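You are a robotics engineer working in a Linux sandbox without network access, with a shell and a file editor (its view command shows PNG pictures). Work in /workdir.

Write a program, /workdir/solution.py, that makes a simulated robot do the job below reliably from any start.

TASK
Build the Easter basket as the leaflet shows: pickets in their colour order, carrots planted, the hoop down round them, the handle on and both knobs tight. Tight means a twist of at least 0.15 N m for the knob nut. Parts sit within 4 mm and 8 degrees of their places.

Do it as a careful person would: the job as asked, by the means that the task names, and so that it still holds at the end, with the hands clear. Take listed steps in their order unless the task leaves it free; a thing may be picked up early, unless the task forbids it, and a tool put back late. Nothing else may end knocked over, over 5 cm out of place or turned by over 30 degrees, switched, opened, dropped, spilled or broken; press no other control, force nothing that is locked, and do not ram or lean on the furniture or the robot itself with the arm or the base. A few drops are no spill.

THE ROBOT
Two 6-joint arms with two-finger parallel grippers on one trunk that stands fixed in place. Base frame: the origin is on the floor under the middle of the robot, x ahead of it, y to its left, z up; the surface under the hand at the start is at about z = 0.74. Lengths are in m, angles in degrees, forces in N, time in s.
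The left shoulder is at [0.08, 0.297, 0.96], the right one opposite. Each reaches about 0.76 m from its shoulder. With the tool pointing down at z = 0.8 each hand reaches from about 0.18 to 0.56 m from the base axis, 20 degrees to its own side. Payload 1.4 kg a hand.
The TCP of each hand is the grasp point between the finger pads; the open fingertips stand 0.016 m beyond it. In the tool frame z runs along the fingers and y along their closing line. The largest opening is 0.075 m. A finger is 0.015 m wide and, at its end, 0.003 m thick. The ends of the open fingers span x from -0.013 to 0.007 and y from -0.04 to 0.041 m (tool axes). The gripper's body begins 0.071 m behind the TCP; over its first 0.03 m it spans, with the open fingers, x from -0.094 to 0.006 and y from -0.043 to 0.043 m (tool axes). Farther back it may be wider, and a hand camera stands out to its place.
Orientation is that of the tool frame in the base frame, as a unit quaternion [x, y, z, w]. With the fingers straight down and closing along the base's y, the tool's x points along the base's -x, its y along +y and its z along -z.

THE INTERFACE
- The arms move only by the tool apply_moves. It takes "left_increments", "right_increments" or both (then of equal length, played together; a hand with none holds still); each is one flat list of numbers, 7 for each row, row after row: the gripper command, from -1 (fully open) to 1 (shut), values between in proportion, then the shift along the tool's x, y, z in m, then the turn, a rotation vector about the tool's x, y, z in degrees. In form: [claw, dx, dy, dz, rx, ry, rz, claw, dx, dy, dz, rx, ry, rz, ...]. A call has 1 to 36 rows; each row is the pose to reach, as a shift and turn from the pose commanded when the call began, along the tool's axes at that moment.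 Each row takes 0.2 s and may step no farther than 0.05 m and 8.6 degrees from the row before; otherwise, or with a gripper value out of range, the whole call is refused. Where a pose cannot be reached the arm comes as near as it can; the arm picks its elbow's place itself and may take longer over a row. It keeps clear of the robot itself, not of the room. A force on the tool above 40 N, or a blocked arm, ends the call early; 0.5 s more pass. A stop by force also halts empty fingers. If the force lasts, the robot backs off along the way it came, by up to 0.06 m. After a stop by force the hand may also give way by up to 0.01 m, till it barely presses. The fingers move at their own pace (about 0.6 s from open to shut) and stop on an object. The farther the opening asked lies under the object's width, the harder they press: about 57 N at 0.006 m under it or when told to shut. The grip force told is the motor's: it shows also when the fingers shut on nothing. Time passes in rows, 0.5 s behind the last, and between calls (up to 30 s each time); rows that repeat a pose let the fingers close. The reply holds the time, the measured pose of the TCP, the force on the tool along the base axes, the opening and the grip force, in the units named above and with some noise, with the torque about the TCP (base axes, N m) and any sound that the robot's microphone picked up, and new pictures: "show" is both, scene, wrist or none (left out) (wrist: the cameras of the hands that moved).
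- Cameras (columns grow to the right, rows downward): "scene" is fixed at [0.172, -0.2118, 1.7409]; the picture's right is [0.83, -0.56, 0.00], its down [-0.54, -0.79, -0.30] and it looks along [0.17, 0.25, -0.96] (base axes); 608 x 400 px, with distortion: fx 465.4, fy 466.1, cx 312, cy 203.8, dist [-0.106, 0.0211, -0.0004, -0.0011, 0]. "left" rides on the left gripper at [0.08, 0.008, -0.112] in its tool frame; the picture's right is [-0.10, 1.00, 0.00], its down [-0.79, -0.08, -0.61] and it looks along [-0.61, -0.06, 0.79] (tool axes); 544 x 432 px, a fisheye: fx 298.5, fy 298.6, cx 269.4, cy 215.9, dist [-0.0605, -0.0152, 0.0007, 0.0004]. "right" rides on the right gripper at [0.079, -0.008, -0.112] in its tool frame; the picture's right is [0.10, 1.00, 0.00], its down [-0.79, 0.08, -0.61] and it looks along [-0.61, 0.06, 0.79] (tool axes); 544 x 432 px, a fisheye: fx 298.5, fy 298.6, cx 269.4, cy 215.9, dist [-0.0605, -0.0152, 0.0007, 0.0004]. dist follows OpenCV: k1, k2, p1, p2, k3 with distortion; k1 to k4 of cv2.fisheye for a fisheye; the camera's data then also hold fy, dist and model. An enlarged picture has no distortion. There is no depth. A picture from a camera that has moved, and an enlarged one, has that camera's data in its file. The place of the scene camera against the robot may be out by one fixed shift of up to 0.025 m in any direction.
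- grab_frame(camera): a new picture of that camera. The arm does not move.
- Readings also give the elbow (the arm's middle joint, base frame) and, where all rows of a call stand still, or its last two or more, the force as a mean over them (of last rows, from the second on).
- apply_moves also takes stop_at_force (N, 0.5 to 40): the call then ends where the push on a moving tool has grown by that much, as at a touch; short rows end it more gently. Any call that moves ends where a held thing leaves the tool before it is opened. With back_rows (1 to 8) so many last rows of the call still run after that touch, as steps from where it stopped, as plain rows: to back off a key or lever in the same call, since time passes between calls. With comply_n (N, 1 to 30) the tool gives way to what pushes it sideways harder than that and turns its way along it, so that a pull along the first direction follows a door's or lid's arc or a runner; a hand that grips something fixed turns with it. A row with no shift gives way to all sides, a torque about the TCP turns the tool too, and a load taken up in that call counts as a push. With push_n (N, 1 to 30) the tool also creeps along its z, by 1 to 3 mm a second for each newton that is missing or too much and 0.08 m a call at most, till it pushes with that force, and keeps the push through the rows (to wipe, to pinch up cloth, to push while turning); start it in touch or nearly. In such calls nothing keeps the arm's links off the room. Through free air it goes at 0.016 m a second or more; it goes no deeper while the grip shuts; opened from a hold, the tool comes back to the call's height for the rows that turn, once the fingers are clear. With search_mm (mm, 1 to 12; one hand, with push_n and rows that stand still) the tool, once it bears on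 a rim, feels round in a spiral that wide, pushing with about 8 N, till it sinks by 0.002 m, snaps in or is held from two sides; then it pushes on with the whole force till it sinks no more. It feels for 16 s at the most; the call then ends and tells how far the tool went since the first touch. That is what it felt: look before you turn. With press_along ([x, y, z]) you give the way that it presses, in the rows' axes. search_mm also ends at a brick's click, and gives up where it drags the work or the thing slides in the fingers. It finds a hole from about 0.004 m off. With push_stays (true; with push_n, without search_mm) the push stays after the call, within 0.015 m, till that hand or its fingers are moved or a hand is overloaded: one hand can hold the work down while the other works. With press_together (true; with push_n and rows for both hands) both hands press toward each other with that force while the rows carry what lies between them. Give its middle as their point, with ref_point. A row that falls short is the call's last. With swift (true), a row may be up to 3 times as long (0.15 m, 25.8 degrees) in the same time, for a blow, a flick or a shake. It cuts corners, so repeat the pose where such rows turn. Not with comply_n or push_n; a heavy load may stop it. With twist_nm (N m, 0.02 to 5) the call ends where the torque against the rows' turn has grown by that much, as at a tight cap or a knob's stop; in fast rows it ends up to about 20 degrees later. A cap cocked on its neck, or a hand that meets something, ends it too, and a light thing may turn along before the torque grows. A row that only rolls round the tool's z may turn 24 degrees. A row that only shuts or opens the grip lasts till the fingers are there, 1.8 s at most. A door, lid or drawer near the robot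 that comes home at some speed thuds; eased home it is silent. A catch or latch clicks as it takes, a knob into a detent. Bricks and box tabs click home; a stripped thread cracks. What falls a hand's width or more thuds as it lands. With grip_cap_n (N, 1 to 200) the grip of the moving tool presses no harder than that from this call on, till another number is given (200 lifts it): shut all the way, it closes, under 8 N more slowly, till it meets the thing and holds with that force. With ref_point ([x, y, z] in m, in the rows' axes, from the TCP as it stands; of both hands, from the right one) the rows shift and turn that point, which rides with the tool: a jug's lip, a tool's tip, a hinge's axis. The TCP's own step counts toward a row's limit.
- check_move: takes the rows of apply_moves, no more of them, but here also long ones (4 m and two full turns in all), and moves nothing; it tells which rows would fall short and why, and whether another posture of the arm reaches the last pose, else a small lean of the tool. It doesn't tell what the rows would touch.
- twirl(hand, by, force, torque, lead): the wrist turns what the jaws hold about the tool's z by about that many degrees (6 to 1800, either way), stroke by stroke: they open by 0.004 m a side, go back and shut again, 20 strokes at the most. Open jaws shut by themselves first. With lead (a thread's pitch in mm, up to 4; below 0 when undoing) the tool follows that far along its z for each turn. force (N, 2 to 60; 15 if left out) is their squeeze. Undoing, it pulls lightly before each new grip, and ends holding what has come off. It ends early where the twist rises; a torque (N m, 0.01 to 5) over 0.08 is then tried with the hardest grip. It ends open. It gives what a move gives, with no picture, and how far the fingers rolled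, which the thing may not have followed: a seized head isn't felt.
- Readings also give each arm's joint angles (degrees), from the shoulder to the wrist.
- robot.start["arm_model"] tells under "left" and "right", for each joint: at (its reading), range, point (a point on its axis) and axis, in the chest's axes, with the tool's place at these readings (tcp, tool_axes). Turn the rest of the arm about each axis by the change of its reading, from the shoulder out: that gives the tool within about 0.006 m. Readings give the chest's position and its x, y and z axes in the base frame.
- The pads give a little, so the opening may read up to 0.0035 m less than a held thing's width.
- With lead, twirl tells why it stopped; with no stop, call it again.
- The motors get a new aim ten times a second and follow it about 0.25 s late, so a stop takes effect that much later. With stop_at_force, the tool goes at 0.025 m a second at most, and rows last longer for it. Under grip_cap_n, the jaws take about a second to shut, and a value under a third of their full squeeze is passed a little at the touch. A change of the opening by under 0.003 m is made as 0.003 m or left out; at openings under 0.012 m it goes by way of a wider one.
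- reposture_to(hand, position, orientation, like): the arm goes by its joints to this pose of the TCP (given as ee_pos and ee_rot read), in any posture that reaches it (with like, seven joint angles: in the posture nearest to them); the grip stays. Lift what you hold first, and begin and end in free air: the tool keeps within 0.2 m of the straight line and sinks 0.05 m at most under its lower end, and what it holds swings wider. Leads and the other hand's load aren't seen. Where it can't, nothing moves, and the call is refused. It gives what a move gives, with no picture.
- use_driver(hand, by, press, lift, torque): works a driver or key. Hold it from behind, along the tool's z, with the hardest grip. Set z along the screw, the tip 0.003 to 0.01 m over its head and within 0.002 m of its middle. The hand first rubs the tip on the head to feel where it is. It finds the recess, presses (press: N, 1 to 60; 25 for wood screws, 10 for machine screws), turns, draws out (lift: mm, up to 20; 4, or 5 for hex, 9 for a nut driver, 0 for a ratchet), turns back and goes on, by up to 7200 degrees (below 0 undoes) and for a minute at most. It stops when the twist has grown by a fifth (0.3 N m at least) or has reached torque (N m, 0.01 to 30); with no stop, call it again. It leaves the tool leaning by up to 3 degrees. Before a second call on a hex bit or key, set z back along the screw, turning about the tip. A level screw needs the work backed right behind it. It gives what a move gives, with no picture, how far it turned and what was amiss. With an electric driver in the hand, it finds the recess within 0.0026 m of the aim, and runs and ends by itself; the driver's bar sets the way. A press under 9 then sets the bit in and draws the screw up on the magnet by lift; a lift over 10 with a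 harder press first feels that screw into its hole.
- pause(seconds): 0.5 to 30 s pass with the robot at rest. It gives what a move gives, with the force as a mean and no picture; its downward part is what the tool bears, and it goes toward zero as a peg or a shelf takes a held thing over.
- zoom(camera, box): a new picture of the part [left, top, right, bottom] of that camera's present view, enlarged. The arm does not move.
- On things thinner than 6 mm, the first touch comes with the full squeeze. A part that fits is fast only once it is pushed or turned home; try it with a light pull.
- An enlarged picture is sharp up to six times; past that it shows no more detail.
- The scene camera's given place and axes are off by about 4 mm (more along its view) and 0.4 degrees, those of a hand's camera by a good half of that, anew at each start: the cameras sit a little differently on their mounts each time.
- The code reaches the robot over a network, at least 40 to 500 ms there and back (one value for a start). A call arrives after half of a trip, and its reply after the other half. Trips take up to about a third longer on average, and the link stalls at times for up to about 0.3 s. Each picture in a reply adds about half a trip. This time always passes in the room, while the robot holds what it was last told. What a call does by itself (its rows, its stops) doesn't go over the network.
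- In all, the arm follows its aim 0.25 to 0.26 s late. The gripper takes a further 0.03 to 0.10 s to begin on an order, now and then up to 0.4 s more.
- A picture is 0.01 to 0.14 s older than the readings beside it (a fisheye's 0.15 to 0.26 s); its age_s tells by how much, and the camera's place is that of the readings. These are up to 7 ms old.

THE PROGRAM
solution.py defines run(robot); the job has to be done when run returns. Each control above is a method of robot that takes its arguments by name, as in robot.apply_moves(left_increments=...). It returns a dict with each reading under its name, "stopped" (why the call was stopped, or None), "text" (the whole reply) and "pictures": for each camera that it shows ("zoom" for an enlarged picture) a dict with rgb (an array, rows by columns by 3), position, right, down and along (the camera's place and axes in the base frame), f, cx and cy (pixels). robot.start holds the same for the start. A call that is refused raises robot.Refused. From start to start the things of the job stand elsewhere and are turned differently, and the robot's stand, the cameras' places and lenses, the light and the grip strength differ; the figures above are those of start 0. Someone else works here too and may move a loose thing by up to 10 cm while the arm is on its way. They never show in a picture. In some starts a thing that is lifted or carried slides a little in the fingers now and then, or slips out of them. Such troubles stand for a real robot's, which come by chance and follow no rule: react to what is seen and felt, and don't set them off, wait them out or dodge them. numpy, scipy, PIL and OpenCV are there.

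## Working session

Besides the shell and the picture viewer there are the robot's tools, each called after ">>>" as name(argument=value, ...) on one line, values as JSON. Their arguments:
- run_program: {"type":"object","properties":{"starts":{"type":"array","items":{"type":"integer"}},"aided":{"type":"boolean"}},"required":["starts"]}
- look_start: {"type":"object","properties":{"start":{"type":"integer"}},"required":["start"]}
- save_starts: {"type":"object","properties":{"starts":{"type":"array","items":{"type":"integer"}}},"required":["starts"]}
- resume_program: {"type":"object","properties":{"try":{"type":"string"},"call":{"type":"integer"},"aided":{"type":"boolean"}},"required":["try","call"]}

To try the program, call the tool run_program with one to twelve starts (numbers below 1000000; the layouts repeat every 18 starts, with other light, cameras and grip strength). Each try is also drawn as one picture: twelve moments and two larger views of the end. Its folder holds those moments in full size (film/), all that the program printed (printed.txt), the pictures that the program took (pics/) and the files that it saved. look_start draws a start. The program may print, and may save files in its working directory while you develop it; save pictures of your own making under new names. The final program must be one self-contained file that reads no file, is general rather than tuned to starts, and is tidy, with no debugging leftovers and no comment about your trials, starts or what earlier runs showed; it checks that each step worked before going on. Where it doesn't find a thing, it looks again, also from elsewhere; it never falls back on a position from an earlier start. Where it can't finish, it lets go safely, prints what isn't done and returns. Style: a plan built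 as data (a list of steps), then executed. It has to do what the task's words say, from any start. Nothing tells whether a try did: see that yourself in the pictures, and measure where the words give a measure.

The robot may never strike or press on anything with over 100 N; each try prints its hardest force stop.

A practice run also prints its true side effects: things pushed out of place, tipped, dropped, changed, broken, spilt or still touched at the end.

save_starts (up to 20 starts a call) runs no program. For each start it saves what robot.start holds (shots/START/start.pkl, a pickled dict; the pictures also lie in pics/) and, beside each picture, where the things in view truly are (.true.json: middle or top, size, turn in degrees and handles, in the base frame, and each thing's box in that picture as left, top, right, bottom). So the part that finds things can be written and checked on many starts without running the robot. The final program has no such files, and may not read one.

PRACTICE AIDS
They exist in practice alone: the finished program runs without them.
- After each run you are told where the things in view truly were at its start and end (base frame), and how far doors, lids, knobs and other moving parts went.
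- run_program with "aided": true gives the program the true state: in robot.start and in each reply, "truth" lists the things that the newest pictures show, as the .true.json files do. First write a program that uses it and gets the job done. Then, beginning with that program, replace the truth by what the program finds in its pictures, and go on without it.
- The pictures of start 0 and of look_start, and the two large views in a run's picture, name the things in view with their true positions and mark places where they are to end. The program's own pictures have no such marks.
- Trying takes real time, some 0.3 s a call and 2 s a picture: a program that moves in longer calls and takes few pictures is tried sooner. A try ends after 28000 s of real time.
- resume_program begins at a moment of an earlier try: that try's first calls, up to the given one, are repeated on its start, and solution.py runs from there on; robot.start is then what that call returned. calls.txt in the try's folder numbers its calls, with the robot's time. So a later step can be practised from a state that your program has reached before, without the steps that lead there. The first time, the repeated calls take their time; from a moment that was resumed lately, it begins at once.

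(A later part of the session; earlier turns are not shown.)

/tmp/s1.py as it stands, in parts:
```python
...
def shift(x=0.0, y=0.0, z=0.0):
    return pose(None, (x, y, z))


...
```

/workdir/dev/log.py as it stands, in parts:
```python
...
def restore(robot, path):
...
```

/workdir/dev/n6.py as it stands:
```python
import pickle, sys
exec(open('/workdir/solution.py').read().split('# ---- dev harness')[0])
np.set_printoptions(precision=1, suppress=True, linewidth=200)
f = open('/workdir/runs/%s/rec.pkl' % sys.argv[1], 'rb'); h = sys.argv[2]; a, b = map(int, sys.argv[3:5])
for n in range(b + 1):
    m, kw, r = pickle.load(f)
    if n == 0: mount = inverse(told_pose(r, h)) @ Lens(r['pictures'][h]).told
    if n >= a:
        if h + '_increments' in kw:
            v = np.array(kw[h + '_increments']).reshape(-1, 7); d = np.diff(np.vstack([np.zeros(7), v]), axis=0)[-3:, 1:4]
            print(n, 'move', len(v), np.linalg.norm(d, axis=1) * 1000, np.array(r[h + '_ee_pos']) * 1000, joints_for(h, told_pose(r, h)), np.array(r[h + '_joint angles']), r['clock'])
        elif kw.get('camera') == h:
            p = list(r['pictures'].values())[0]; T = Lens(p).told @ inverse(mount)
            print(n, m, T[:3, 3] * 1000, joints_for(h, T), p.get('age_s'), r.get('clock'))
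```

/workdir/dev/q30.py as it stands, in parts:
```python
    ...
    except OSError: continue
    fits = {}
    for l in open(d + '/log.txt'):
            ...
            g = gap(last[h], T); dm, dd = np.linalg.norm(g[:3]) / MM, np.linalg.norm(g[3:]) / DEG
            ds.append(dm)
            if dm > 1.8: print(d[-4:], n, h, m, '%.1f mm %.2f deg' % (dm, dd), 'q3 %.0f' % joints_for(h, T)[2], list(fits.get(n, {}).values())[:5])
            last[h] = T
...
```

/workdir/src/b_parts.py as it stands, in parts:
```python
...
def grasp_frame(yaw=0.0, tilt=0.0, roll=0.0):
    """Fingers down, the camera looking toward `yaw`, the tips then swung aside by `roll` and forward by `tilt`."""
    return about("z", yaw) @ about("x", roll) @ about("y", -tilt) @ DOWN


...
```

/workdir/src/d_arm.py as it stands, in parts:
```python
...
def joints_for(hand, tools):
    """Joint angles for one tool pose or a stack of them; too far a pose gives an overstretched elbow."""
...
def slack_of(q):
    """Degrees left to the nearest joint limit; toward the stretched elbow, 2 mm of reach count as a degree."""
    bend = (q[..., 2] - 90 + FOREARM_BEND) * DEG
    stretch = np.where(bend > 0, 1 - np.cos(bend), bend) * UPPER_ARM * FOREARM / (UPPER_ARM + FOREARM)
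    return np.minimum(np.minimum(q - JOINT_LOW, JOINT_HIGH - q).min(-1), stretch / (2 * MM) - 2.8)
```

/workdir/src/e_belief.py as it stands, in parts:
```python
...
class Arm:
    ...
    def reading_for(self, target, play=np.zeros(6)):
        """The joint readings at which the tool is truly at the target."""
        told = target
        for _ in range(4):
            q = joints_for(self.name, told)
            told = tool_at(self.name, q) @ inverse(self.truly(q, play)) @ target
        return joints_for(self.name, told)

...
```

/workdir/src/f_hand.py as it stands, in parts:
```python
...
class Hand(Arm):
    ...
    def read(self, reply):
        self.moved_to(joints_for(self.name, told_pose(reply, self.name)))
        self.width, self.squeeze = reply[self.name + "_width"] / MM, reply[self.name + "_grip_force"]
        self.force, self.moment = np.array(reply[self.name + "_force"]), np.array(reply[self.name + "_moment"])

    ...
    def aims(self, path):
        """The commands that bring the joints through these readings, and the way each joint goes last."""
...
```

```bash
cd /workdir; tail -n +21 /tmp/bash_jobs.1000/8d31305a1c21/stdout | cut -c1-200
```

```text
17 [B l1.0 0.43 0.03 45] l2 l1 l1 l2 | l2 l2 | l6 | L9 l2 l2 Ll10 | r4 | [B r0.6 0.40 -0.04 90] r1 | r1 l5 | 61s
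4 [B l1.5 0.50 0.10 90] L9 l1 l1 Ll9 | l3 l2 | l6 | [B l1.8 0.54 0.15 180] Ll11 l2 l1 Ll9 | l6 | [B l3.2 0.43 -0.15 90] r4 | r0 r5 | 76s
6 [B r1.5 0.49 0.01 90] l4 l1 l1 l1 | l4 l3 | l7 | [B r5.2 0.49 -0.00 180] L9 l3 l1 Ll9 | r4 | [B r1.2 0.44 -0.24 90] r0 | r0 r2 | 104s
9 [B l3.8 0.48 0.01 90] L9 l1 l1 Ll11 | l3 l2 | l7 | Ll14 l7 l4 Ll14 | r4 | [B r1.4 0.50 -0.18 120] r3 | r3 r2 | 82s
10 [B l1.5 0.47 -0.02 75] L10 l1 l1 Ll10 | l4 r3 | l7 | [B l1.5 0.52 0.12 150] Ll12 l2 l2 Ll10 | [B l1.5 0.47 -0.02 75] r4 | [B r0.8 0.50 -0.17 90] r4 | r2 r4 | 67s
11 [B l1.4 0.40 0.02 -120] l1 l2 l1 l2 | l2 l2 | r4 | l4 l1 l2 l6 | r3 | r2 | r2 r4 | 31s
16 [B r2.4 0.43 -0.10 90] L10 l2 l1 Ll11 | r2 r3 | r8 | [B r2.7 0.42 -0.15 -105] L9 l3 l3 Ll13 | r2 | [B r0.4 0.43 -0.18 -105] r4 | r0 r3 | 97s
17 [B l1.0 0.43 0.04 45] l2 l1 l1 l2 | l2 l2 | l6 | L9 l2 l2 Ll10 | r4 | [B r0.7 0.40 -0.04 90] r1 | r1 l5 | 61s


def grasp_frame(yaw=0.0, tilt=0.0, roll=0.0):
    """Fingers down, the camera looking toward `yaw`, the tips then swung aside by `roll` and forward by `tilt`."""
    return about("z", yaw) @ about("x", roll) @ about("y", -tilt) @ DOWN


class Grasp:
    """A way to hold a thing: the fingertips reach `past` mm beyond `point`, where it is `width` mm thick.

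    In a rough grasp the thing sits less surely.
    """

    def __init__(self, point, frame, past, width, cost=0.0, squash=0.0, spare=14.0, approach=35.0, rough=False):
        self.at = at_mm(*point) @ frame @ at_mm(z=past - 16)
        self.width, self.cost, self.rough = width - squash, cost, rough
        self.wobble = (4, 3, 2) if rough else (1.7 if squash else 0.3, 1.5, 0.4)
        self.open, self.shut, self.approach = width + spare, self.width - 3 if squash else 0, approach
        self.slack = width + 1.5 if squash else 0
        self.holding = self.width - 3.5, width + 3 + 4 * rough


class Kind:
    """A sort of thing: its shape, the turns that leave it the same, how it comes to lie and how it is held."""

    def __init__(self, name, shape, turns, rests=(), grasps=()):
        self.name, self.shape, self.grasps = name, shape, list(grasps)
        self.paints = list(dict.fromkeys(solid.paint for solid in shape.solids))
        self.paint = self.paints[0]
        self.variants = np.array([about("z", a) for a in np.arange(turns) * 360 / turns])
        self.round = turns > 2
        self.rests = [self.grounded(rest) for rest in (np.eye(4), *rests)]
        for grasp in self.grasps:
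            x, y, z = carry(inverse(grasp.at), shape.skin).T / MM
            grasp.approach = max(grasp.approach, 30 - z[(abs(x + 3) < 12) & (abs(y) < 20)].min())

    def grounded(self, rest):
        """Turned like that, with its middle over the origin and its lowest point at height 0."""
        x, y, _ = carry(rest, self.shape.middle)
        return shift(-x, -y, -carry(rest, self.shape.corners)[:, 2].min()) @ rest

    def laid_down(self, at):
        """The way of lying on the table that comes nearest to a pose."""
        x, y, _ = carry(at, self.shape.middle)
        ways = [rest @ variant for rest in self.rests for variant in self.variants]
        turns = [at[:2, :3] @ way[:2, :3].T for way in ways]
        ways = [lying(x, y, np.arctan2(t[1, 0] - t[0, 1], np.trace(t)) / DEG) @ way for t, way in zip(turns, ways)]
        return max(ways, key=lambda way: (way * at)[:3, :3].sum())


CARROT_TOP_GRASPS = [Grasp((0, 0, z), grasp_frame(0, t), 4, 22.5, abs(t - 10) / 40 + (z - 72) / 6, squash=1, spare=8, approach=50)
                     for z in (72, 77) for t in range(-30, 60, 10)]


def handle_grasps():
    """From above, a little from the side, and by the flat faces."""
    by_edges = [Grasp((0, 0, 30), grasp_frame(0, t, roll), 8, 18, t / 20 + abs(roll) / 8, rough=roll != 0)
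                for roll in (-20, 0, 20) for t in range(0, 50, 10 if roll else 5)]
    return by_edges + [Grasp((0, 0, 30), grasp_frame(0, t, roll), 13, 8, 3 + abs(t) / 30, rough=True)
                       for roll in (-90, 90) for t in range(-15, 50, 15)]


def handle_hooks(end, side):
    """The shut fingers, reaching over the foot at that end of the handle to behind that side of it."""
    return [Grasp((end * POST_X, side * (14.5 + roll / 6), 4), about("x", side * roll) @ grasp_frame(yaw, t), 0, 0,
                  roll / 30 + t / 30, spare=0) for roll in (30, 40, 50) for yaw in (0, 180) for t in (0, 10, 20, 30)]


def kinds():
    tilts = range(0, 50, 5)
    by_faces = [Grasp((0, 0, 77), grasp_frame(0, t), 10, 5, abs(t - 8) / 25) for t in range(-15, 50, 5)]
    by_faces += [Grasp((x, 0, 72), grasp_frame(0, t), 8, 5, 3, rough=True) for x in (-7, 7) for t in range(-15, 50, 15)]
    by_edges = [Grasp((0, 0, 60), grasp_frame(90, t), 8, 25, abs(t - 10) / 30, rough=True) for t in tilts]
    by_edges += [Grasp((0, 0, z), grasp_frame(90, t), past, 25, 2 + abs(z - 60) / 40, spare=spare, rough=True)
                 for z, spare in ((60, 14), (40, 10), (15, 10), (70, 8))
                 for t, past in ((-125, -2), (-90, 1.5), (-55, -2), (-45, -3.5), (65, 0.5), (90, 1.5), (115, 0.5))]
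    made = [Kind(colour + " picket", picket_shape(colour), 2, [about("x", 90)], by_faces + by_edges) for colour in COLOURS]
    made += [
        Kind("carrot", carrot_shape(), 24, [about("x", 83)],
             [Grasp((0, 0, 68), grasp_frame(0, t), 6, 22.5, abs(t - 10) / 40, squash=9, spare=9.5) for t in range(-50, 75, 10)]),
        Kind("hoop", hoop_shape(), 2, [],
             [Grasp((0, 49.25, 7), grasp_frame(yaw, t), 4 - t / 12, 4.5, t / 20) for yaw in (0, 180) for t in tilts]),
        Kind("handle", handle_shape(), 2, [about("x", 90)], handle_grasps()),
        Kind("knob nut", nut_shape(), 24, [about("x", 90), about("x", 180)],
             [Grasp((0, 0, 10), grasp_frame(0, t), 6.5 - t / 15, 27, abs(t - 5) / 20) for t in range(-45, 60, 5)]),
        Kind("base", base_shape(), 2, [],
             [Grasp((x, 0, 118), grasp_frame(side + askew, t), 10, 10.4, t / 30 + abs(askew) / 60, rough=abs(askew) > 30)
              for x in (-POST_X, POST_X) for side in (90, 270) for askew in range(-90, 90, 15) for t in range(0, 60, 10)]),
        Kind("picket rack", rack_shape(170, 100), 2),
        Kind("carrot rack", rack_shape(160, 48), 2),
        Kind("trunk", trunk_shape(), 1),
        Kind("backdrop", backdrop_shape(), 1)]
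    return {kind.name: kind for kind in made}
```

```bash
cd /workdir && cat > /tmp/q31.py <<'EOF'
exec(open('/workdir/dev/q2.py').read().split('def why')[0])
for run, cp in (('076_start2081', 331), ('076_start2079', None), ('076_start2086', None), ('076_start2076', None), ('075_start2063', None)):
    import glob
    cps = sorted(int(p.split('/')[-1][:-4]) for p in glob.glob(f'/workdir/runs/{run}/cp/*.pkl'))
    cp = cp or cps[5]
    job = restore(R, f'/workdir/runs/{run}/cp/{cp}.pkl')
    h = job.hands[0]
    for x, y, t in ((0.58, 0.23, 40), (0.57, 0.2, 30), (0.55, 0.2, 20)):
        for yaw in (-90, 0):
            tool = shift(x, y, 0.854) @ grasp_frame(yaw, t)
            q = h.reading_for(tool)
            offset, footing = h.error.reshape(-1, 6)[[0, 4]] * h.spread[[0, 4]]
            q0 = joints_for(h.name, shift(*-footing[:3]) @ tool) - offset
            aim = joints_for(h.name, h.aims([q])[0][0])
            P(run, x, t, yaw, 'simple', q0[1:4].round(1), 'full', q[1:4].round(1), 'aim', aim[1:4].round(1), '%.1f %.1f' % (slack_of(q0), slack_of(q)))
EOF
python3 /tmp/q31.py 2>&1 | tail -32
```

```text
076_start2081 0.58 40 -90 simple [75.7 10.6 94.4] full [76.6 10.1 94.6] aim [73.5 18.3 85.4] -6.4 -6.9
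076_start2081 0.58 40 0 simple [37.3 90.  16.7] full [38.2 90.  16.2] aim [39.4 90.1 15.8] 46.4 46.4
076_start2081 0.57 30 -90 simple [69.7 23.4 87.3] full [72.7 18.8 89.7] aim [74.  17.9 90. ] -1.9 -2.6
076_start2081 0.57 30 0 simple [43.4 75.2 35.6] full [44.1 75.4 35.1] aim [45.3 74.5 34.7] 30.9 31.0
076_start2081 0.55 20 -90 simple [59.3 42.5 78.5] full [60.6 41.4 79.1] aim [61.9 40.6 79.6] 5.1 4.6
076_start2081 0.55 20 0 simple [48.1 64.3 51.7] full [48.8 64.6 51.1] aim [50.  63.7 50.7] 20.7 21.0
076_start2079 0.58 40 -90 simple [72.1 21.8 85. ] full [71.4 23.4 84.4] aim [72.4 22.4 85.1] -2.2 -1.9
076_start2079 0.58 40 0 simple [36.3 92.1 10.2] full [35.9 93.4  8.8] aim [34.8 93.3  8.5] 48.7 50.1
076_start2079 0.57 30 -90 simple [63.3 36.8 74.9] full [62.8 38.  74.5] aim [63.8 37.  75.1] 2.3 2.9
076_start2079 0.57 30 0 simple [42.1 78.  28.8] full [41.5 79.4 27.5] aim [40.4 79.4 27.2] 33.6 35.1
076_start2079 0.55 20 -90 simple [56.4 48.8 69.7] full [55.9 49.9 69.3] aim [56.8 48.9 70. ] 8.9 9.6
076_start2079 0.55 20 0 simple [46.5 67.7 44.5] full [45.8 69.3 43.2] aim [44.6 69.3 42.9] 23.7 25.2
076_start2086 0.58 40 -90 simple [66.  34.6 82.7] full [66.5 33.2 83.2] aim [67.4 32.7 83.5] 1.4 0.9
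076_start2086 0.58 40 0 simple [34.6 96.1 12.5] full [35.2 94.7 12.6] aim [35.9 94.3 11.9] 53.1 51.6
076_start2086 0.57 30 -90 simple [59.8 44.3 75.2] full [60.3 43.  75.7] aim [61.1 42.5 76. ] 6.2 5.4
076_start2086 0.57 30 0 simple [40.2 82.2 31.1] full [40.8 80.7 31.2] aim [41.6 80.3 30.5] 37.9 36.5
076_start2086 0.55 20 -90 simple [53.7 54.7 71. ] full [54.2 53.4 71.4] aim [55.  52.9 71.7] 12.9 12.0
076_start2086 0.55 20 0 simple [44.5 72.2 46.5] full [45.1 70.8 46.8] aim [45.9 70.4 47.1] 28.0 26.6
076_start2076 0.58 40 -90 simple [76.6 12.3 91.9] full [76.2 12.6 92.4] aim [75.3 15.1 88.6] -4.5 -4.4
076_start2076 0.58 40 0 simple [37.5 91.  13.8] full [37.3 91.1 13.2] aim [37.5 91.  12.5] 47.4 47.6
076_start2076 0.57 30 -90 simple [66.8 31.  80.7] full [65.9 32.1 80.6] aim [66.2 31.9 81.1] 0.1 0.5
076_start2076 0.57 30 0 simple [43.5 76.4 32.6] full [43.3 76.5 32.3] aim [43.5 76.3 32.8] 32.0 32.1
076_start2076 0.55 20 -90 simple [58.6 45.5 74.4] full [58.  46.2 74.3] aim [58.3 46.1 74.8] 6.8 7.3
076_start2076 0.55 20 0 simple [48.1 65.7 48.5] full [47.9 65.8 48.4] aim [48.2 65.6 48.9] 22.0 22.0
075_start2063 0.58 40 -90 simple [76.4  9.2 93.6] full [76.9  8.5 94.1] aim [72.1 19.7 84. ] -7.9 -8.7
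075_start2063 0.58 40 0 simple [38.9 88.5 17. ] full [38.9 88.3 17.3] aim [37.8 88.6 16.9] 44.7 44.5
075_start2063 0.57 30 -90 simple [75.  13.2 91.3] full [75.4 12.  91.9] aim [74.  16.2 87.5] -3.4 -4.7
075_start2063 0.57 30 0 simple [45.1 73.3 36.1] full [45.3 73.  36.6] aim [44.1 73.3 36.2] 29.0 28.7
075_start2063 0.55 20 -90 simple [62.1 38.5 79.9] full [63.3 36.3 81.6] aim [64.3 35.6 82.1] 3.1 2.1
075_start2063 0.55 20 0 simple [50.1 62.  52.4] full [50.3 61.5 52.9] aim [51.2 60.8 52.6] 18.7 18.3
```

```bash
cd /workdir && sed -i 's|stretch / (2 \* MM) - 2.8)|stretch / (2 * MM) - 2.4)|' src/d_arm.py; python3 dev/n6.py 075_start2063 left 312 324 | cut -c1-150; python3 dev/n6.py 075_start2063 left 346 357 | cut -c1-150; awk '/== LOWER left yellow picket base \[ 0.404/{p=1} p&&n++<60' runs/076_start2086/log.txt | cut -c1-150
```

```text
316 move 15 [28.4 22.2  0. ] [328.2 120.7 990.2] [-22.8 -17.6 127.   28.1 -27.7 -24.2] [ 22.8 -17.6   0.  127.   28.1  62.3 -24.2] 601.4
317 grab_frame [328.3 121.8 989.6] [-22.6 -17.6 127.1  28.2 -27.8 -24.4] 0.2 None
318 zoom [328.3 121.8 989.6] [-22.6 -17.6 127.1  28.2 -27.8 -24.4] 0.184 None
320 move 1 [0.] [327.4 120.6 990.1] [-22.8 -17.7 127.1  28.1 -27.9 -24.2] [ 22.9 -17.7   0.  127.2  28.   62.3 -24.2] 607.4
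321 move 16 [17.7  7.7  0. ] [574.7 249.3 846.9] [  3.7  70.4  28.2  82.7 -43.8 -84.1] [ -3.7  69.8   0.   29.3  81.9  46.2 -83.9] 611.2
322 grab_frame [575.6 250.3 846.2] [  3.8  70.6  27.9  82.6 -43.7 -84. ] 0.201 None
323 move 5 [10.3 10.3 15.6] [577.7 250.2 909.4] [  3.9  62.5  29.7  83.7 -44.4 -84.3] [ -3.9  62.5   0.   29.8  83.6  45.6 -84.3] 613.9
324 move 5 [10.2 10.2 10.3] [580.3 250.3 961.8] [  4.2  55.2  32.5  81.9 -45.4 -84.5] [ -4.2  55.    0.   32.9  81.6  44.6 -84.4] 615.4
346 grab_frame [455.6 -43.8 837.4] [-40.1  65.8  34.7  69.9 -13.9 -48.2] 0.188 None
348 move 3 [6.  2.4 2.4] [458.5 -37.7 828.1] [-39.1  72.1  24.4  76.5 -14.8 -48.8] [ 39.2  72.2   0.   24.2  76.7  75.2 -48.8] 670.4
351 zoom [460.9 -38.7 823.6] [-39.1  73.8  21.9  77.1 -14.8 -48.9] 0.182 None
352 move 9 [3.9 3.9 3.9] [461.9 -37.2 826.3] [-39.   71.5  25.9  75.3 -14.7 -51.2] [ 39.   71.5   0.   26.   75.3  75.3 -51.2] 673.7
353 move 7 [2.8 2.8 2.9] [464.2 -33.1 822.2] [-38.7  75.9  17.9  80.  -14.1 -52.1] [ 38.7  76.6   0.   16.7  80.7  75.8 -52.1] 675.8
355 zoom [468.6 -35.3 826.6] [-38.6  77.5  13.5  81.5 -14.2 -52.3] 0.184 None
356 grab_frame [468.7 -35.3 826.5] [-38.6  77.5  13.5  81.5 -14.2 -52.3] 0.202 None
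357 move 7 [10.6 10.6 10.6] [472.8 -40.2 909.9] [-38.5  54.7  40.6  66.7 -14.9 -52.2] [ 38.5  54.7   0.   40.5  66.8  75.  -52.2] 679.0
== LOWER left yellow picket base [ 0.404 -0.115  0.747]
[415] t834 l travel [ 0.406 -0.113  0.858] err [ 0.8  2.7 -1.3  0.1 -0.1 -0.2] F [-1.6  2.3  0.9] M [ 0.03  0.07 -0.01] w 4.4 51.2
   [416] see l base share 0.94/0.96 n 206 moved [ 1.7 -2.  -0.5  0.  -0.2 -1.1]
   [416] see l base share 0.94/0.96 n 206 moved [ 1.7 -2.  -0.5  0.  -0.2 -1.1]
   [416] see l yellow picket share 0.96/0.96 n 61 moved [-2.2  0.1 -2.3 -0.1  2.  -0. ]
   [416] see l hoop share 0.90/0.91 n 372 moved [-0.7 -0.2 -0.7  0.1  0.1  0. ]
   [416] see l knob nut share 0.97/0.97 n 78 moved [-0.1 -0.3 -0.  -0.  -0.   0. ]
   [416] see l knob nut share 1.00/1.00 n 33 moved [ 0. -0. -0.  0. -0.  0.]
== NO WITNESS
[417] t837 l glide z114.9 err [-0.2  0.2  0.2  0.2  0.1 -0.3] F [-1.9  2.3  0.3] M [-0.03  0.05 -0.03] w 4.4 51.5
   [418] see l base share 0.98/0.99 n 74 moved [ 0.2 -0.2  0.3 -0.1  0.   0. ]
   [418] see l yellow picket share 1.00/1.00 n 37 moved [-0.6 -0.   0.   0.   0.2 -0. ]
[419] t839 l glide z93.9 err [ 0.4 -0.9  5.7 -0.3 -0.3  0.2] F [ 1.5 -1.7  0.4] M [ 0.02  0.06 -0.03] w 4.4 50.6
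   BLOCKED 1 [ 1.   1.3 -0. ] aim [-0.1  0.1  0. ]
[420] t841 l glide z114.9 err [ 0.  -1.  -2.7  0.1  0.  -0.2] F [-2.5  2.5 -0.6] M [-0.04  0.01 -0.03] w 4.4 50.8
   [421] see l base share 0.99/1.00 n 76 moved [-0.4  0.4  0.6 -0.1  0.   0.1]
   [421] see l yellow picket share 1.00/1.00 n 38 moved [-0.5  0.   0.1  0.1  0.2 -0. ]
[422] t844 l glide z93.9 err [ 0.9 -1.3  6.  -0.5 -0.3 -0.1] F [ 1.7 -1.9  1.3] M [ 0.01  0.03 -0.03] w 4.4 51.3
   BLOCKED 2 [0.6 1.7 0.3] aim [ 0.  -0.2 -0. ]
[423] t845 l glide z109.9 err [ 0.4 -0.6 -1.1 -0.1 -0.  -0.2] F [ 0.   0.7 -0.5] M [-0.08  0.02  0.05] w 4.4 50.8
[424] t847 l glide z93.9 err [ 0.6 -1.9  5.4 -0.3 -0.4  0.3] F [-2.3  2.8  0.4] M [-0.02 -0.03  0.03] w 4.4 51.2
   BLOCKED 3 [ 1.3  1.1 -0.2] aim [-0.  -0.2 -0. ]
[425] t849 l glide z114.9 err [ 0.2 -0.4  2.4 -0.3  0.   0. ] F [ 3.2 -3.  -1.2] M [-0.06  0.04  0.  ] w 4.4 51.1
   [426] see l base share 0.99/1.00 n 78 moved [ 0.   0.1  0.6 -0.1 -0.   0.1]
   [426] see l yellow picket share 1.00/1.00 n 37 moved [-0.2  0.1  0.1  0.1  0.   0. ]
[427] t851 l glide z93.8 err [-0.1 -0.2  6.4 -0.2 -0.2  0.1] F [ 2.4 -2.   5.6] M [ 0.12  0.03 -0.02] w 4.4 51.5
   BLOCKED 4 [-0.5 -1.1  0. ] aim [ 0.3 -0.1 -0. ]
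[428] t853 l glide z109.8 err [ 0.8  0.4 -0.2  0.   0.1  0.1] F [-7.2  5.3 -0.9] M [ 0.02 -0.05 -0.03] w 4.4 51.0
[429] t854 l glide z93.8 err [-0.4 -0.7  6.8 -0.4 -0.3 -0. ] F [ 3.4 -2.7  2.4] M [ 0.11 -0.02  0.  ] w 4.4 50.9
   BLOCKED 5 [ 0.6 -0.6  0.2] aim [-0.3  0.1 -0. ]
[430] t856 l glide z109.8 err [-1.3 -0.4 -2.1  0.   0.   0.1] F [-3.2  2.3 -1.3] M [-0.08 -0.02 -0.02] w 4.4 50.6
[431] t858 l glide z93.8 err [-0.3 -1.3  6.8 -0.2 -0.4 -0. ] F [ 4.3 -3.2  7.3] M [ 0.24 -0.05  0.02] w 4.4 50.9
   BLOCKED 6 [ 0.5 -0.   0.1] aim [-0.5  0.1  0. ]
[432] t860 l glide z114.8 err [-0.1  0.7 -7.   0.4  0.3 -0.3] F [-2.5  1.6 -2.3] M [-0.01  0.    0.  ] w 4.4 50.9
   [433] see l base share 0.98/0.99 n 67 moved [ 0.1  0.   0.7 -0.  -0.  -0. ]
   [433] see l yellow picket share 1.00/1.00 n 42 moved [-0.2  0.1  0.2  0.1  0.   0. ]
[434] t862 l glide z93.7 err [ 0.8  0.1  6.6 -0.3 -0.1 -0.2] F [ 1.8 -1.5  1.2] M [ 0.14 -0.02 -0.06] w 4.4 51.1
   BLOCKED 7 [-2.1  0.3  0.4] aim [-0.7  0.2 -0. ]
[435] t863 l glide z109.7 err [ 0.5  0.3 -3.7  0.1  0.  -0.2] F [-1.4  1.5  0. ] M [ 0.01  0.01 -0.03] w 4.4 51.2
[436] t865 l glide z93.7 err [ 1.  -1.2  6.7 -0.5 -0.   0.3] F [ 4.  -4.   2.5] M [0.08 0.02 0.04] w 4.4 51.0
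   BLOCKED 8 [-1.1  1.8  0. ] aim [-0.7  0.2 -0. ]
[437] t867 l glide z109.7 err [-1.3 -0.1 -2.7  0.4  0.  -0.1] F [-7.   5.9 -0.6] M [ 0.   -0.04  0.  ] w 4.4 50.9
[438] t868 l glide z93.7 err [ 0.5 -0.8  6.8 -0.4 -0.2  0.1] F [-2.2  1.5  0.9] M [0.02 0.04 0.01] w 4.4 51.3
   BLOCKED 9 [-0.8  0.5  0.1] aim [-0.   0.7 -0. ]
[439] t870 l glide z114.7 err [ 1.   0.8 -2.7 -0.2  0.1 -0. ] F [-2.8  3.  -0.6] M [-0.01 -0.03 -0.03] w 4.4 51.0
   [440] see l base share 0.99/1.00 n 70 moved [ 0.8 -0.5  0.4 -0.1  0.  -0.1]
   [440] see l yellow picket share 1.00/1.00 n 40 moved [-0.1  0.1  0.1  0.1 -0.1  0. ]
[441] t872 l glide z93.7 err [ 0.8 -0.6  5.8 -0.5 -0.3 -0.1] F [ 1.9 -1.3  6.8] M [ 0.2  -0.03 -0.04] w 4.4 51.3
   BLOCKED 10 [-0.2  1.1  0.3] aim [-0.5 -0.4  0. ]
[442] t874 l glide z109.7 err [ 0.9 -0.8  1.1 -0.2 -0.   0.2] F [ 0.4 -0.2 -2.3] M [-0.06 -0.01  0.03] w 4.4 50.8
[443] t876 l glide z93.7 err [ 0.7 -1.2  5.9 -0.5 -0.2  0.1] F [ 1.4 -0.1  5.4] M [ 0.23 -0.04 -0.01] w 4.4 51.4
   BLOCKED 11 [-0.1  0.   0.2] aim [-1.2 -0.4 -0. ]
[444] t878 l glide z109.7 err [-0.6 -0.2 -4.7  0.4  0.4 -0.2] F [-7.3  6.1 -0.4] M [-0.05 -0.01  0.01] w 4.4 51.1
[445] t879 l glide z93.7 err [-0.2 -0.9  7.4 -0.3 -0.7  0. ] F [ 1.8 -0.3  0.9] M [ 0.05  0.06 -0.02] w 4.4 51.1
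   BLOCKED 12 [-0.2 -1.3  0.1] aim [-1.2 -0.5 -0. ]
[446] t881 l glide z114.7 err [ 1.3  0.6 -3.6 -0.   0.3 -0.2] F [-1.8  2.  -0.5] M [-0.04  0.06 -0.02] w 4.4 51.2
   [447] see l base share 0.99/1.00 n 66 moved [-0.3 -0.2  0.3 -0.1  0.  -0. ]
   [447] see l yellow picket share 1.00/1.00 n 41 moved [ 0.2  0.  -0.   0.  -0.1  0. ]
[448] t883 l glide z93.7 err [ 2.  -2.2  7.8 -0.7 -0.3  0.4] F [ 1.7 -2.3  0.8] M [0.02 0.   0.  ] w 4.4 51.1
   BLOCKED 13 [-1.   2.4 -0. ] aim [-1.3 -0.4 -0. ]
```

```bash
cd /workdir && sed -e "s/if dm > 1.8: print/if joints_for(h, T)[2] < 37: print/" -e "s/^    print(d\[-4:\], 'pictures'.*//" dev/q30.py > dev/q31.py; python3 dev/q31.py 076 075 072 07[01] 06 2>&1 | awk '{print $10, $1, $2, $3, $4, $5, $11,$12,$13,$14,$15}' | sort -n | cut -c1-110 | awk '$1<34 || NR%3==0' | head -90; grep -n "def surprise" -A12 src/c_sight.py
```

```text
 Traceback (most recent call last):     
227:    def surprise(self, expected, spread, looser):
228-        """How much less the picture disagrees with the expected pose once that is doubted more (chi squared)."""
229-        pull = self.pull - self.information @ gap(self.place, expected)
230-        tight, loose = (pull @ c @ np.linalg.solve(self.information @ c + np.eye(6), pull) for c in (spread, spread + looser))
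231-        return loose - tight
232-
233-
234-def search(view, shape, guess, spread, others, rng):
235-    """Coarse poses of a shape whose place is too unsure for its edges to be followed."""
236-    outline = Outline(view, shape, guess, others, 120)
237-    if outline.count < 8:
238-        return [guess]
239-    doubt = np.percentile(outline.doubt(spread), 75)
```

```bash
cd /workdir && python3 dev/q31.py 076 2>&1 | tail -8; tail -5 dev/q31.py | cut -c1-200
```

```text
2081 130 left grab_frame 0.4 mm 0.11 deg q3 37 [0.96, 1.0, 1.0, 0.99, 0.67]
2081 336 left grab_frame 6.2 mm 0.91 deg q3 22 [0.32, 0.2, 0.85, 0.02, 0.08]
            last[h] = T
        else:
            for h in HANDS:
                if h + '_ee_pos' in r and h + '_force' in r: last[h] = told_pose(r, h)
```

```bash
cd /workdir && sed -i 's|^    fits = {}|    fits = {}\n    if not __import__("os").path.exists(d + "/log.txt"): continue|' dev/q31.py; sed -i "s/ds.append(dm)/ds.append(dm)/" dev/q31.py; for r in 076 075 072 071 070 069 068 067 066 065 064 063 062 061 060; do python3 dev/q31.py $r 2>/dev/null; done | awk '{print $10, $1, $2, $3, $4, $5, $11,$12,$13,$14,$15}' | sort -n | cut -c1-110 | head -70
```

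```text
13 2063 356 left grab_frame 0.1 [0.37, 0.11, 0.69, 0.73, 1.0]
14 2063 355 left zoom 6.6 [0.08, 0.06]   
22 2063 351 left zoom 5.2 [0.34]    
22 2081 336 left grab_frame 6.2 [0.32, 0.2, 0.85, 0.02, 0.08]
23 1037 406 left zoom 2.2 [0.59, 0.85]   
25 2045 438 left zoom 0.9 [1.0, 0.98]   
28 1037 398 left grab_frame 1.6 [0.97, 0.98, 0.86, 0.97, 0.58]
28 2045 436 left zoom 0.1 [0.59, 0.98]   
28 2063 322 left grab_frame 1.5 [0.1, 0.09, 0.0, 0.02, 0.29]
28 2063 332 left grab_frame 1.3 [0.93, 0.99, 0.69, 0.8, 0.58]
30 2045 434 left grab_frame 0.5 [0.98, 0.98, 0.85, 0.96, 0.59]
31 1037 400 left zoom 1.4 [0.02, 0.94]   
31 1037 402 left zoom 1.3 [1.0, 0.98]   
31 2063 365 right zoom 1.5 [1.0, 0.93]   
32 1040 320 left grab_frame 0.5 [1.0, 0.95, 1.0, 0.93] 
32 2056 471 right grab_frame 1.0 [0.98, 0.96, 1.0, 1.0] 
33 2045 432 left grab_frame 0.3 [0.99, 0.98, 0.82, 0.97, 0.64]
33 2063 325 left grab_frame 1.5 [0.78, 0.24, 0.64, 0.53, 0.2]
35 1037 396 left grab_frame 1.6 [0.98, 0.99, 0.83, 0.98, 0.61]
35 2045 585 right grab_frame 0.8 []    
35 2046 145 left zoom 0.6 [0.99, 0.99]   
35 2046 151 left zoom 0.7 [1.0, 0.99]   
35 2063 346 left grab_frame 0.9 [0.55, 0.85, 0.95, 0.81, 1.0]
36 1033 150 right grab_frame 0.7 [0.95, 1.0, 1.0, 0.94, 0.99]
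36 2043 423 left grab_frame 0.5 [0.96, 0.98, 1.0, 0.82, 0.91]
36 2056 466 right grab_frame 0.8 [0.98, 0.96, 1.0, 1.0] 
36 2056 468 right grab_frame 1.1 [0.95, 0.96, 1.0, 1.0] 
37 2043 415 left grab_frame 0.5 [0.97, 1.0, 1.0, 0.87, 0.94]
37 2045 120 left grab_frame 0.7 [1.0]    
37 2045 121 left zoom 0.3 [1.0, 1.0]   
37 2081 130 left grab_frame 0.4 [0.96, 1.0, 1.0, 0.99, 0.67]
```

```bash
cd /workdir && grep -c BEARINGS runs/076_*/log.txt; sed -n 1,232p src/c_sight.py
```

```text
runs/076_start2072/log.txt:0
runs/076_start2074/log.txt:0
runs/076_start2076/log.txt:0
runs/076_start2079/log.txt:0
runs/076_start2081/log.txt:0
runs/076_start2086/log.txt:0


# ---------------------------------------------------------------- pictures

# A paint is a stretch in (log red/green, log blue/green) against the table's, its spread, and a range of log brightness.
PAINTS = {
    "wood": ((0.21, -0.28), (0.30, -0.42), 0.04, (-0.6, 1.1)),
    "brass": ((0.16, -0.35), (0.28, -0.80), 0.07, (-0.9, 1.2)),
    "rack": ((0.22, -0.06), (0.40, -0.30), 0.04, (-1.4, 0.2)),
    "carrot": ((0.44, -0.16), (0.72, -0.70), 0.06, (-1.2, 0.9)),
    "green": ((-0.35, -0.40), (-0.62, -0.55), 0.13, (-1.4, 0.8)),
    "blue": ((-0.32, 0.26), (-0.48, 0.42), 0.09, (-0.9, 1.0)),
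    "yellow": ((0.14, -0.75), (0.26, -1.35), 0.08, (-0.9, 1.0)),
    "pink": ((0.40, 0.22), (0.53, 0.12), 0.065, (-0.9, 1.0)),
    "lilac": ((0.20, 0.42), (0.29, 0.31), 0.06, (-0.9, 1.0)),
    "white": ((0.01, 0.01), (0.09, -0.08), 0.035, (-0.2, 2.0)),
    "finger": ((0.0, 0.06), (0.12, -0.08), 0.07, (-2.5, -0.3)),
}
DIRECTIONS = 12


def tones(rgb):
    light = np.log(rgb + 6.0)
    return np.stack([light[..., 0] - light[..., 1], light[..., 2] - light[..., 1], light.mean(-1)], -1)


def misfit(tone, paint, shade=0.0):
    """How many spreads a tone lies from a paint; shade admits faces that are that much darker."""
    (u, v), (u1, v1), spread, (dark, bright) = PAINTS[paint]
    x, y, light = tone[..., 0] - u, tone[..., 1] - v, tone[..., 2]
    part = np.clip((x * (u1 - u) + y * (v1 - v)) / ((u1 - u) ** 2 + (v1 - v) ** 2), 0, 1)
    light = np.maximum(dark - shade - light, 0) + np.maximum(light - bright, 0)
    return np.sqrt(((x - part * (u1 - u)) ** 2 + (y - part * (v1 - v)) ** 2) / spread ** 2 + (light / 0.1) ** 2)


def sampled(image, pixels):
    flat = pixels.astype(np.float32).reshape(-1, pixels.shape[-2], 2)
    out = cv2.remap(image, flat, None, cv2.INTER_LINEAR, borderMode=cv2.BORDER_REPLICATE)
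    return out.reshape(pixels.shape[:-1] + image.shape[2:])


class Lens:
    def __init__(self, picture):
        self.focal = np.array([picture["f"], picture.get("fy", picture["f"])], float)
        self.centre = np.array([picture["cx"], picture["cy"]], float)
        self.model, self.dist = picture.get("model"), picture.get("dist")
        self.size = np.array(picture["rgb"].shape[1::-1])
        u, _, v = np.linalg.svd(np.array([picture["right"], picture["down"], picture["along"]]).T)
        self.told = pose(u @ v, picture["position"])

    def project(self, points):
        x, y, z, k = points[..., 0], points[..., 1], points[..., 2], self.dist
        if self.model == "fisheye":
            r = np.hypot(x, y) + 1e-12
            angle = np.minimum(np.arctan2(r, z), 1.3)
            a2 = angle * angle
            scale = angle * (1 + a2 * (k[0] + a2 * (k[1] + a2 * (k[2] + a2 * k[3])))) / r
            u, v = x * scale, y * scale
        else:
            u, v = x / np.maximum(z, 1e-3), y / np.maximum(z, 1e-3)
            if self.model:
                r2 = np.minimum(u * u + v * v, 2.0)
                scale = 1 + r2 * (k[0] + r2 * (k[1] + r2 * k[4]))
                u, v = (u * scale + 2 * k[2] * u * v + k[3] * (r2 + 2 * u * u),
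                        v * scale + k[2] * (r2 + 2 * v * v) + 2 * k[3] * u * v)
        return np.stack([u, v], -1) * self.focal + self.centre

    def shows(self, points, border=3):
        pixels = self.project(points)
        inside = ((pixels > border) & (pixels < self.size - 1 - border)).all(-1)
        return inside & (points[..., 2] > 0.53 * np.linalg.norm(points, axis=-1))


class View(Lens):
    def __init__(self, camera, picture, balance):
        super().__init__(picture)
        self.camera, self.balance = camera, balance
        self.rgb = cv2.GaussianBlur(picture["rgb"].astype(np.float32), (0, 0), 0.7)
        self.tone = (tones(self.rgb) - balance).astype(np.float32)
        self.light = cv2.GaussianBlur(self.tone[..., 2], (0, 0), 1.0)
        self._painted, self._borders = {}, {}

    def painted(self, paint):
        if paint not in self._painted:
            mask = 1 / (1 + (misfit(self.tone, paint, 0.3 * (paint == "white")) / 2.2) ** 6)
            self._painted[paint] = (mask * self.standing_out() if paint == "white" else mask).astype(np.float32)
        return self._painted[paint]

    def level(self, image, wide=False):
        """An image without its bright details, up to about the width of the white parts."""
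        angle = ((0.045, 0.06) if self.camera == "scene" else (0.13, 0.3))[wide]
        return cv2.morphologyEx(image, cv2.MORPH_OPEN, np.ones((int(self.focal[0] * angle),) * 2, np.uint8))

    def standing_out(self):
        """Where the view is brighter than the lit table, or than the grey close by."""
        grey = cv2.erode((misfit(self.tone, "white", 0.5) < 3).astype(np.uint8), np.ones((7, 7), np.uint8))
        table, close = np.maximum(self.level(self.light, wide=True), -0.15), self.level(np.where(grey, self.light, 9))
        return np.clip((self.light - np.minimum(table + 0.14, close + 0.2)) / 0.16, 0, 1)

    def streaks(self):
        """Where the view is bright over a small width only, unlike a patch of sunlight."""
        return np.clip((self.light - self.level(self.light)) / 0.5, 0, 1)

    def borders(self, paint, reach):
        """For each direction, how near a pixel is to a border of that paint facing that way (half size)."""
        if (paint, reach) not in self._borders:
            smooth = cv2.GaussianBlur(self.painted(paint), (0, 0), 1.0)
            dx, dy = (cv2.Sobel(smooth, cv2.CV_32F, *d, scale=-1 / 8) for d in ((1, 0), (0, 1)))
            strength = np.hypot(dx, dy) + 1e-6
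            disc = cv2.getStructuringElement(cv2.MORPH_ELLIPSE, (reach // 2 * 2 + 1,) * 2)
            maps = []
            for a in np.arange(DIRECTIONS) * 2 * np.pi / DIRECTIONS:
                facing = np.clip(((dx * float(np.cos(a)) + dy * float(np.sin(a))) / strength - 0.75) * 6, 0, 1)
                edge = cv2.dilate(np.minimum(strength * 7, 1) * facing, np.ones((2, 2), np.uint8))[::2, ::2]
                edge = cv2.GaussianBlur(cv2.dilate(edge, disc), (0, 0), 0.3 + reach / 4)
                maps.append(np.pad(edge, 1))
            self._borders[paint, reach] = np.array(maps)
        return self._borders[paint, reach]


def table_tone(picture):
    """The commonest greyish tone on the work area."""
    lens = Lens(picture)
    grid = np.stack(np.meshgrid(np.arange(0.25, 0.6, 0.012), np.arange(-0.3, 0.25, 0.012), [TABLE]), -1)
    points = carry(inverse(lens.told), grid.reshape(-1, 3))
    image = cv2.GaussianBlur(picture["rgb"].astype(np.float32), (0, 0), 1.0)
    found = tones(sampled(image, lens.project(points)))
    found = found[lens.shows(points) | (lens.shows(points).sum() < 30)]
    lit = found[:, 2] > min(np.log(62), np.percentile(found[:, 2], 80) - 0.2)
    found = found[lit & (abs(found[:, :2] - np.median(found[lit, :2], 0)) < 0.17).all(1)]
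    near = np.linalg.norm((found[:, None] - found) / (0.03, 0.03, 0.15), axis=-1) < 1
    return found[near[near.sum(1).argmax()]].mean(0)


# ---------------------------------------------------------------- fitting shapes to pictures

class Outline:
    """The samples of a shape's outline that a view should show, with the shape at `place` in its axes.

    `others` may hide it: each is a shape, its pose, and whether that is given in the first shape's axes.
    """

    def __init__(self, view, shape, place, others, limit, margin=1.5 * MM):
        index, outward = shape.outline(inverse(place)[:3, 3])
        points = carry(place, shape.point[index])
        keep, behind = view.shows(points), np.full((2, len(index)), np.inf)
        self.whole = len(index)
        for k, (other, at, rides) in enumerate([(shape, place, False), *others]):
            rows, at = np.flatnonzero(keep), place @ at if rides else at
            keep[rows], depths = self._sights(shape, index[rows], points[rows], other, at, margin if k else None)
            behind[:, rows] = np.minimum(behind[:, rows], depths)
        keep &= shape.rim[index] | (behind[0] <= behind[1])
        self.count = int(keep.sum())
        chosen = np.flatnonzero(keep)
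        if self.count > limit:
            chosen = chosen[np.sort(np.random.default_rng(0).permutation(self.count)[:limit])]
        index, outward = index[chosen], outward[chosen]
        self.point, self.paint, self.rim = shape.point[index], shape.paint[index], shape.rim[index]
        self.owner, self.face = shape.owner[index], shape.face[index]
        self.pixel = view.project(carry(place, self.point))
        along = unit(view.project(carry(place, self.point + 0.1 * MM * shape.tangent[index])) - self.pixel)
        normal = along[:, ::-1] * (1, -1)
        out = view.project(carry(place, self.point + 0.1 * MM * outward)) - self.pixel
        self.normal = normal * np.sign((normal * out).sum(1))[:, None]
        self.scale = np.linalg.norm(out, axis=1) / (0.1 * MM)
        moved = [view.project(carry(nudged(place, step), self.point)) - self.pixel for step in np.eye(6) * 1e-5]
        self.slope = (np.stack(moved, -1) * self.normal[..., None]).sum(1) / 1e-5
        self.swell = ((view.project(carry(place, self.point * shape.swelling)) - self.pixel) * self.normal).sum(1)

    @staticmethod
    def _sights(shape, index, points, other, at, margin):
        """Which samples the other shape leaves in sight, and how far behind each it shows another paint, and the same."""
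        back = inverse(at)
        eye, rays = back[:3, 3], points @ back[:3, :3].T
        length = np.linalg.norm(rays, axis=1)
        free, depths = np.ones(len(index), bool), np.full((2, len(index)), np.inf)
        for k, solid in enumerate(other.solids):
            to = solid.middle - eye
            near = np.flatnonzero(to @ to - (rays @ to / length) ** 2 < (solid.radius + 6 * MM) ** 2)
            if margin is None:
                near = near[shape.owner[index[near]] != k]
            if len(near):
                enter, leave = solid.crossing(eye, rays[near], 0.3 * MM if margin is None else margin)
                free[near[(enter < leave) & (enter < 1 - (1 * MM + 2 * (margin or 0)) / length[near]) & (enter > 0)]] = False
                same = (shape.paint[index[near]] == solid.paint).astype(int)
                met = (enter < leave) & (np.where(same, leave, enter) > 1)
                depths[same, near] = np.minimum(depths[same, near], np.where(met, enter, np.inf))
        return free, depths

    def doubt(self, spread):
        return np.sqrt(np.maximum((self.slope @ spread * self.slope).sum(1), 1e-9))

    def candidates(self, view, reach):
        """Along each sample's normal: where colour steps lie (pixels), and how well each suits its paint."""
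        steps = np.arange(-reach - 3, reach + 4)
        lines = self.pixel[:, None] + self.normal[:, None] * steps[:, None]
        side = (self.normal[:, ::-1] * (1, -1))[:, None]
        colour = np.mean([sampled(view.rgb, lines + k * side) for k in (-1.5, 0, 1.5)], axis=0)
        change = colour[:, 2:] - colour[:, :-2]
        change = np.sqrt(((change - 0.5 * change.mean(-1, keepdims=True)) ** 2).sum(-1))
        before, here, after = change[:, 1:-3], change[:, 2:-2], change[:, 3:-1]
        offset = steps[3:-3] + 0.5 * (before - after) / np.minimum(before - 2 * here + after, -1e-6)
        tone = tones(colour) - view.balance
        inner, outer = tone[:, :-6], tone[:, 6:]
        contrast = np.linalg.norm((inner - outer) * (1.5, 1.5, 1), axis=-1)
        score = ((here >= before) & (here > after)) * np.clip((contrast - 0.05) / 0.15, 0, 1)
        score = score * np.clip(here / (change.max(1, keepdims=True) * 0.25 + 2.5), 0, 1)
        self.blind = np.zeros(len(score), bool)
        for paint in set(self.paint):
            rows = self.paint == paint
            sides = np.array([inner[rows, reach], outer[rows, reach]])
            self.blind[rows] = ((misfit(sides, paint) < 2.5) & ((sides[..., 2] > 0.1) | (paint != "white"))).all(0)
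            better = misfit(outer[rows], paint) - misfit(inner[rows], paint)
            brighter = (inner[rows, :, 2] - outer[rows, :, 2]) * (5 * self.rim[rows, None] - 2 * (paint == "finger"))
            suits = np.clip(0.5 + np.clip(better / 2, -1, 1.5) + np.clip(brighter, -0.5, 0.7), 0.03, 1)
            score[rows] *= suits / (1 + (misfit(inner[rows], paint, 0.6) / 3.5) ** 4)
        return np.where(score > 0, offset, 0), score


class Fit:
    """A shape's pose in a camera's axes, and what the picture alone tells of a further nudge."""

    def __init__(self, place, information=np.zeros((6, 6)), pull=np.zeros(6), share=0.0, fair=0.0, count=0, seen=0.0):
        self.place, self.information, self.pull = place, information, pull
        self.share, self.fair, self.count, self.seen = share, fair, count, seen

    def surprise(self, expected, spread, looser):
        """How much less the picture disagrees with the expected pose once that is doubted more (chi squared)."""
        pull = self.pull - self.information @ gap(self.place, expected)
        tight, loose = (pull @ c @ np.linalg.solve(self.information @ c + np.eye(6), pull) for c in (spread, spread + looser))
        return loose - tight
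```

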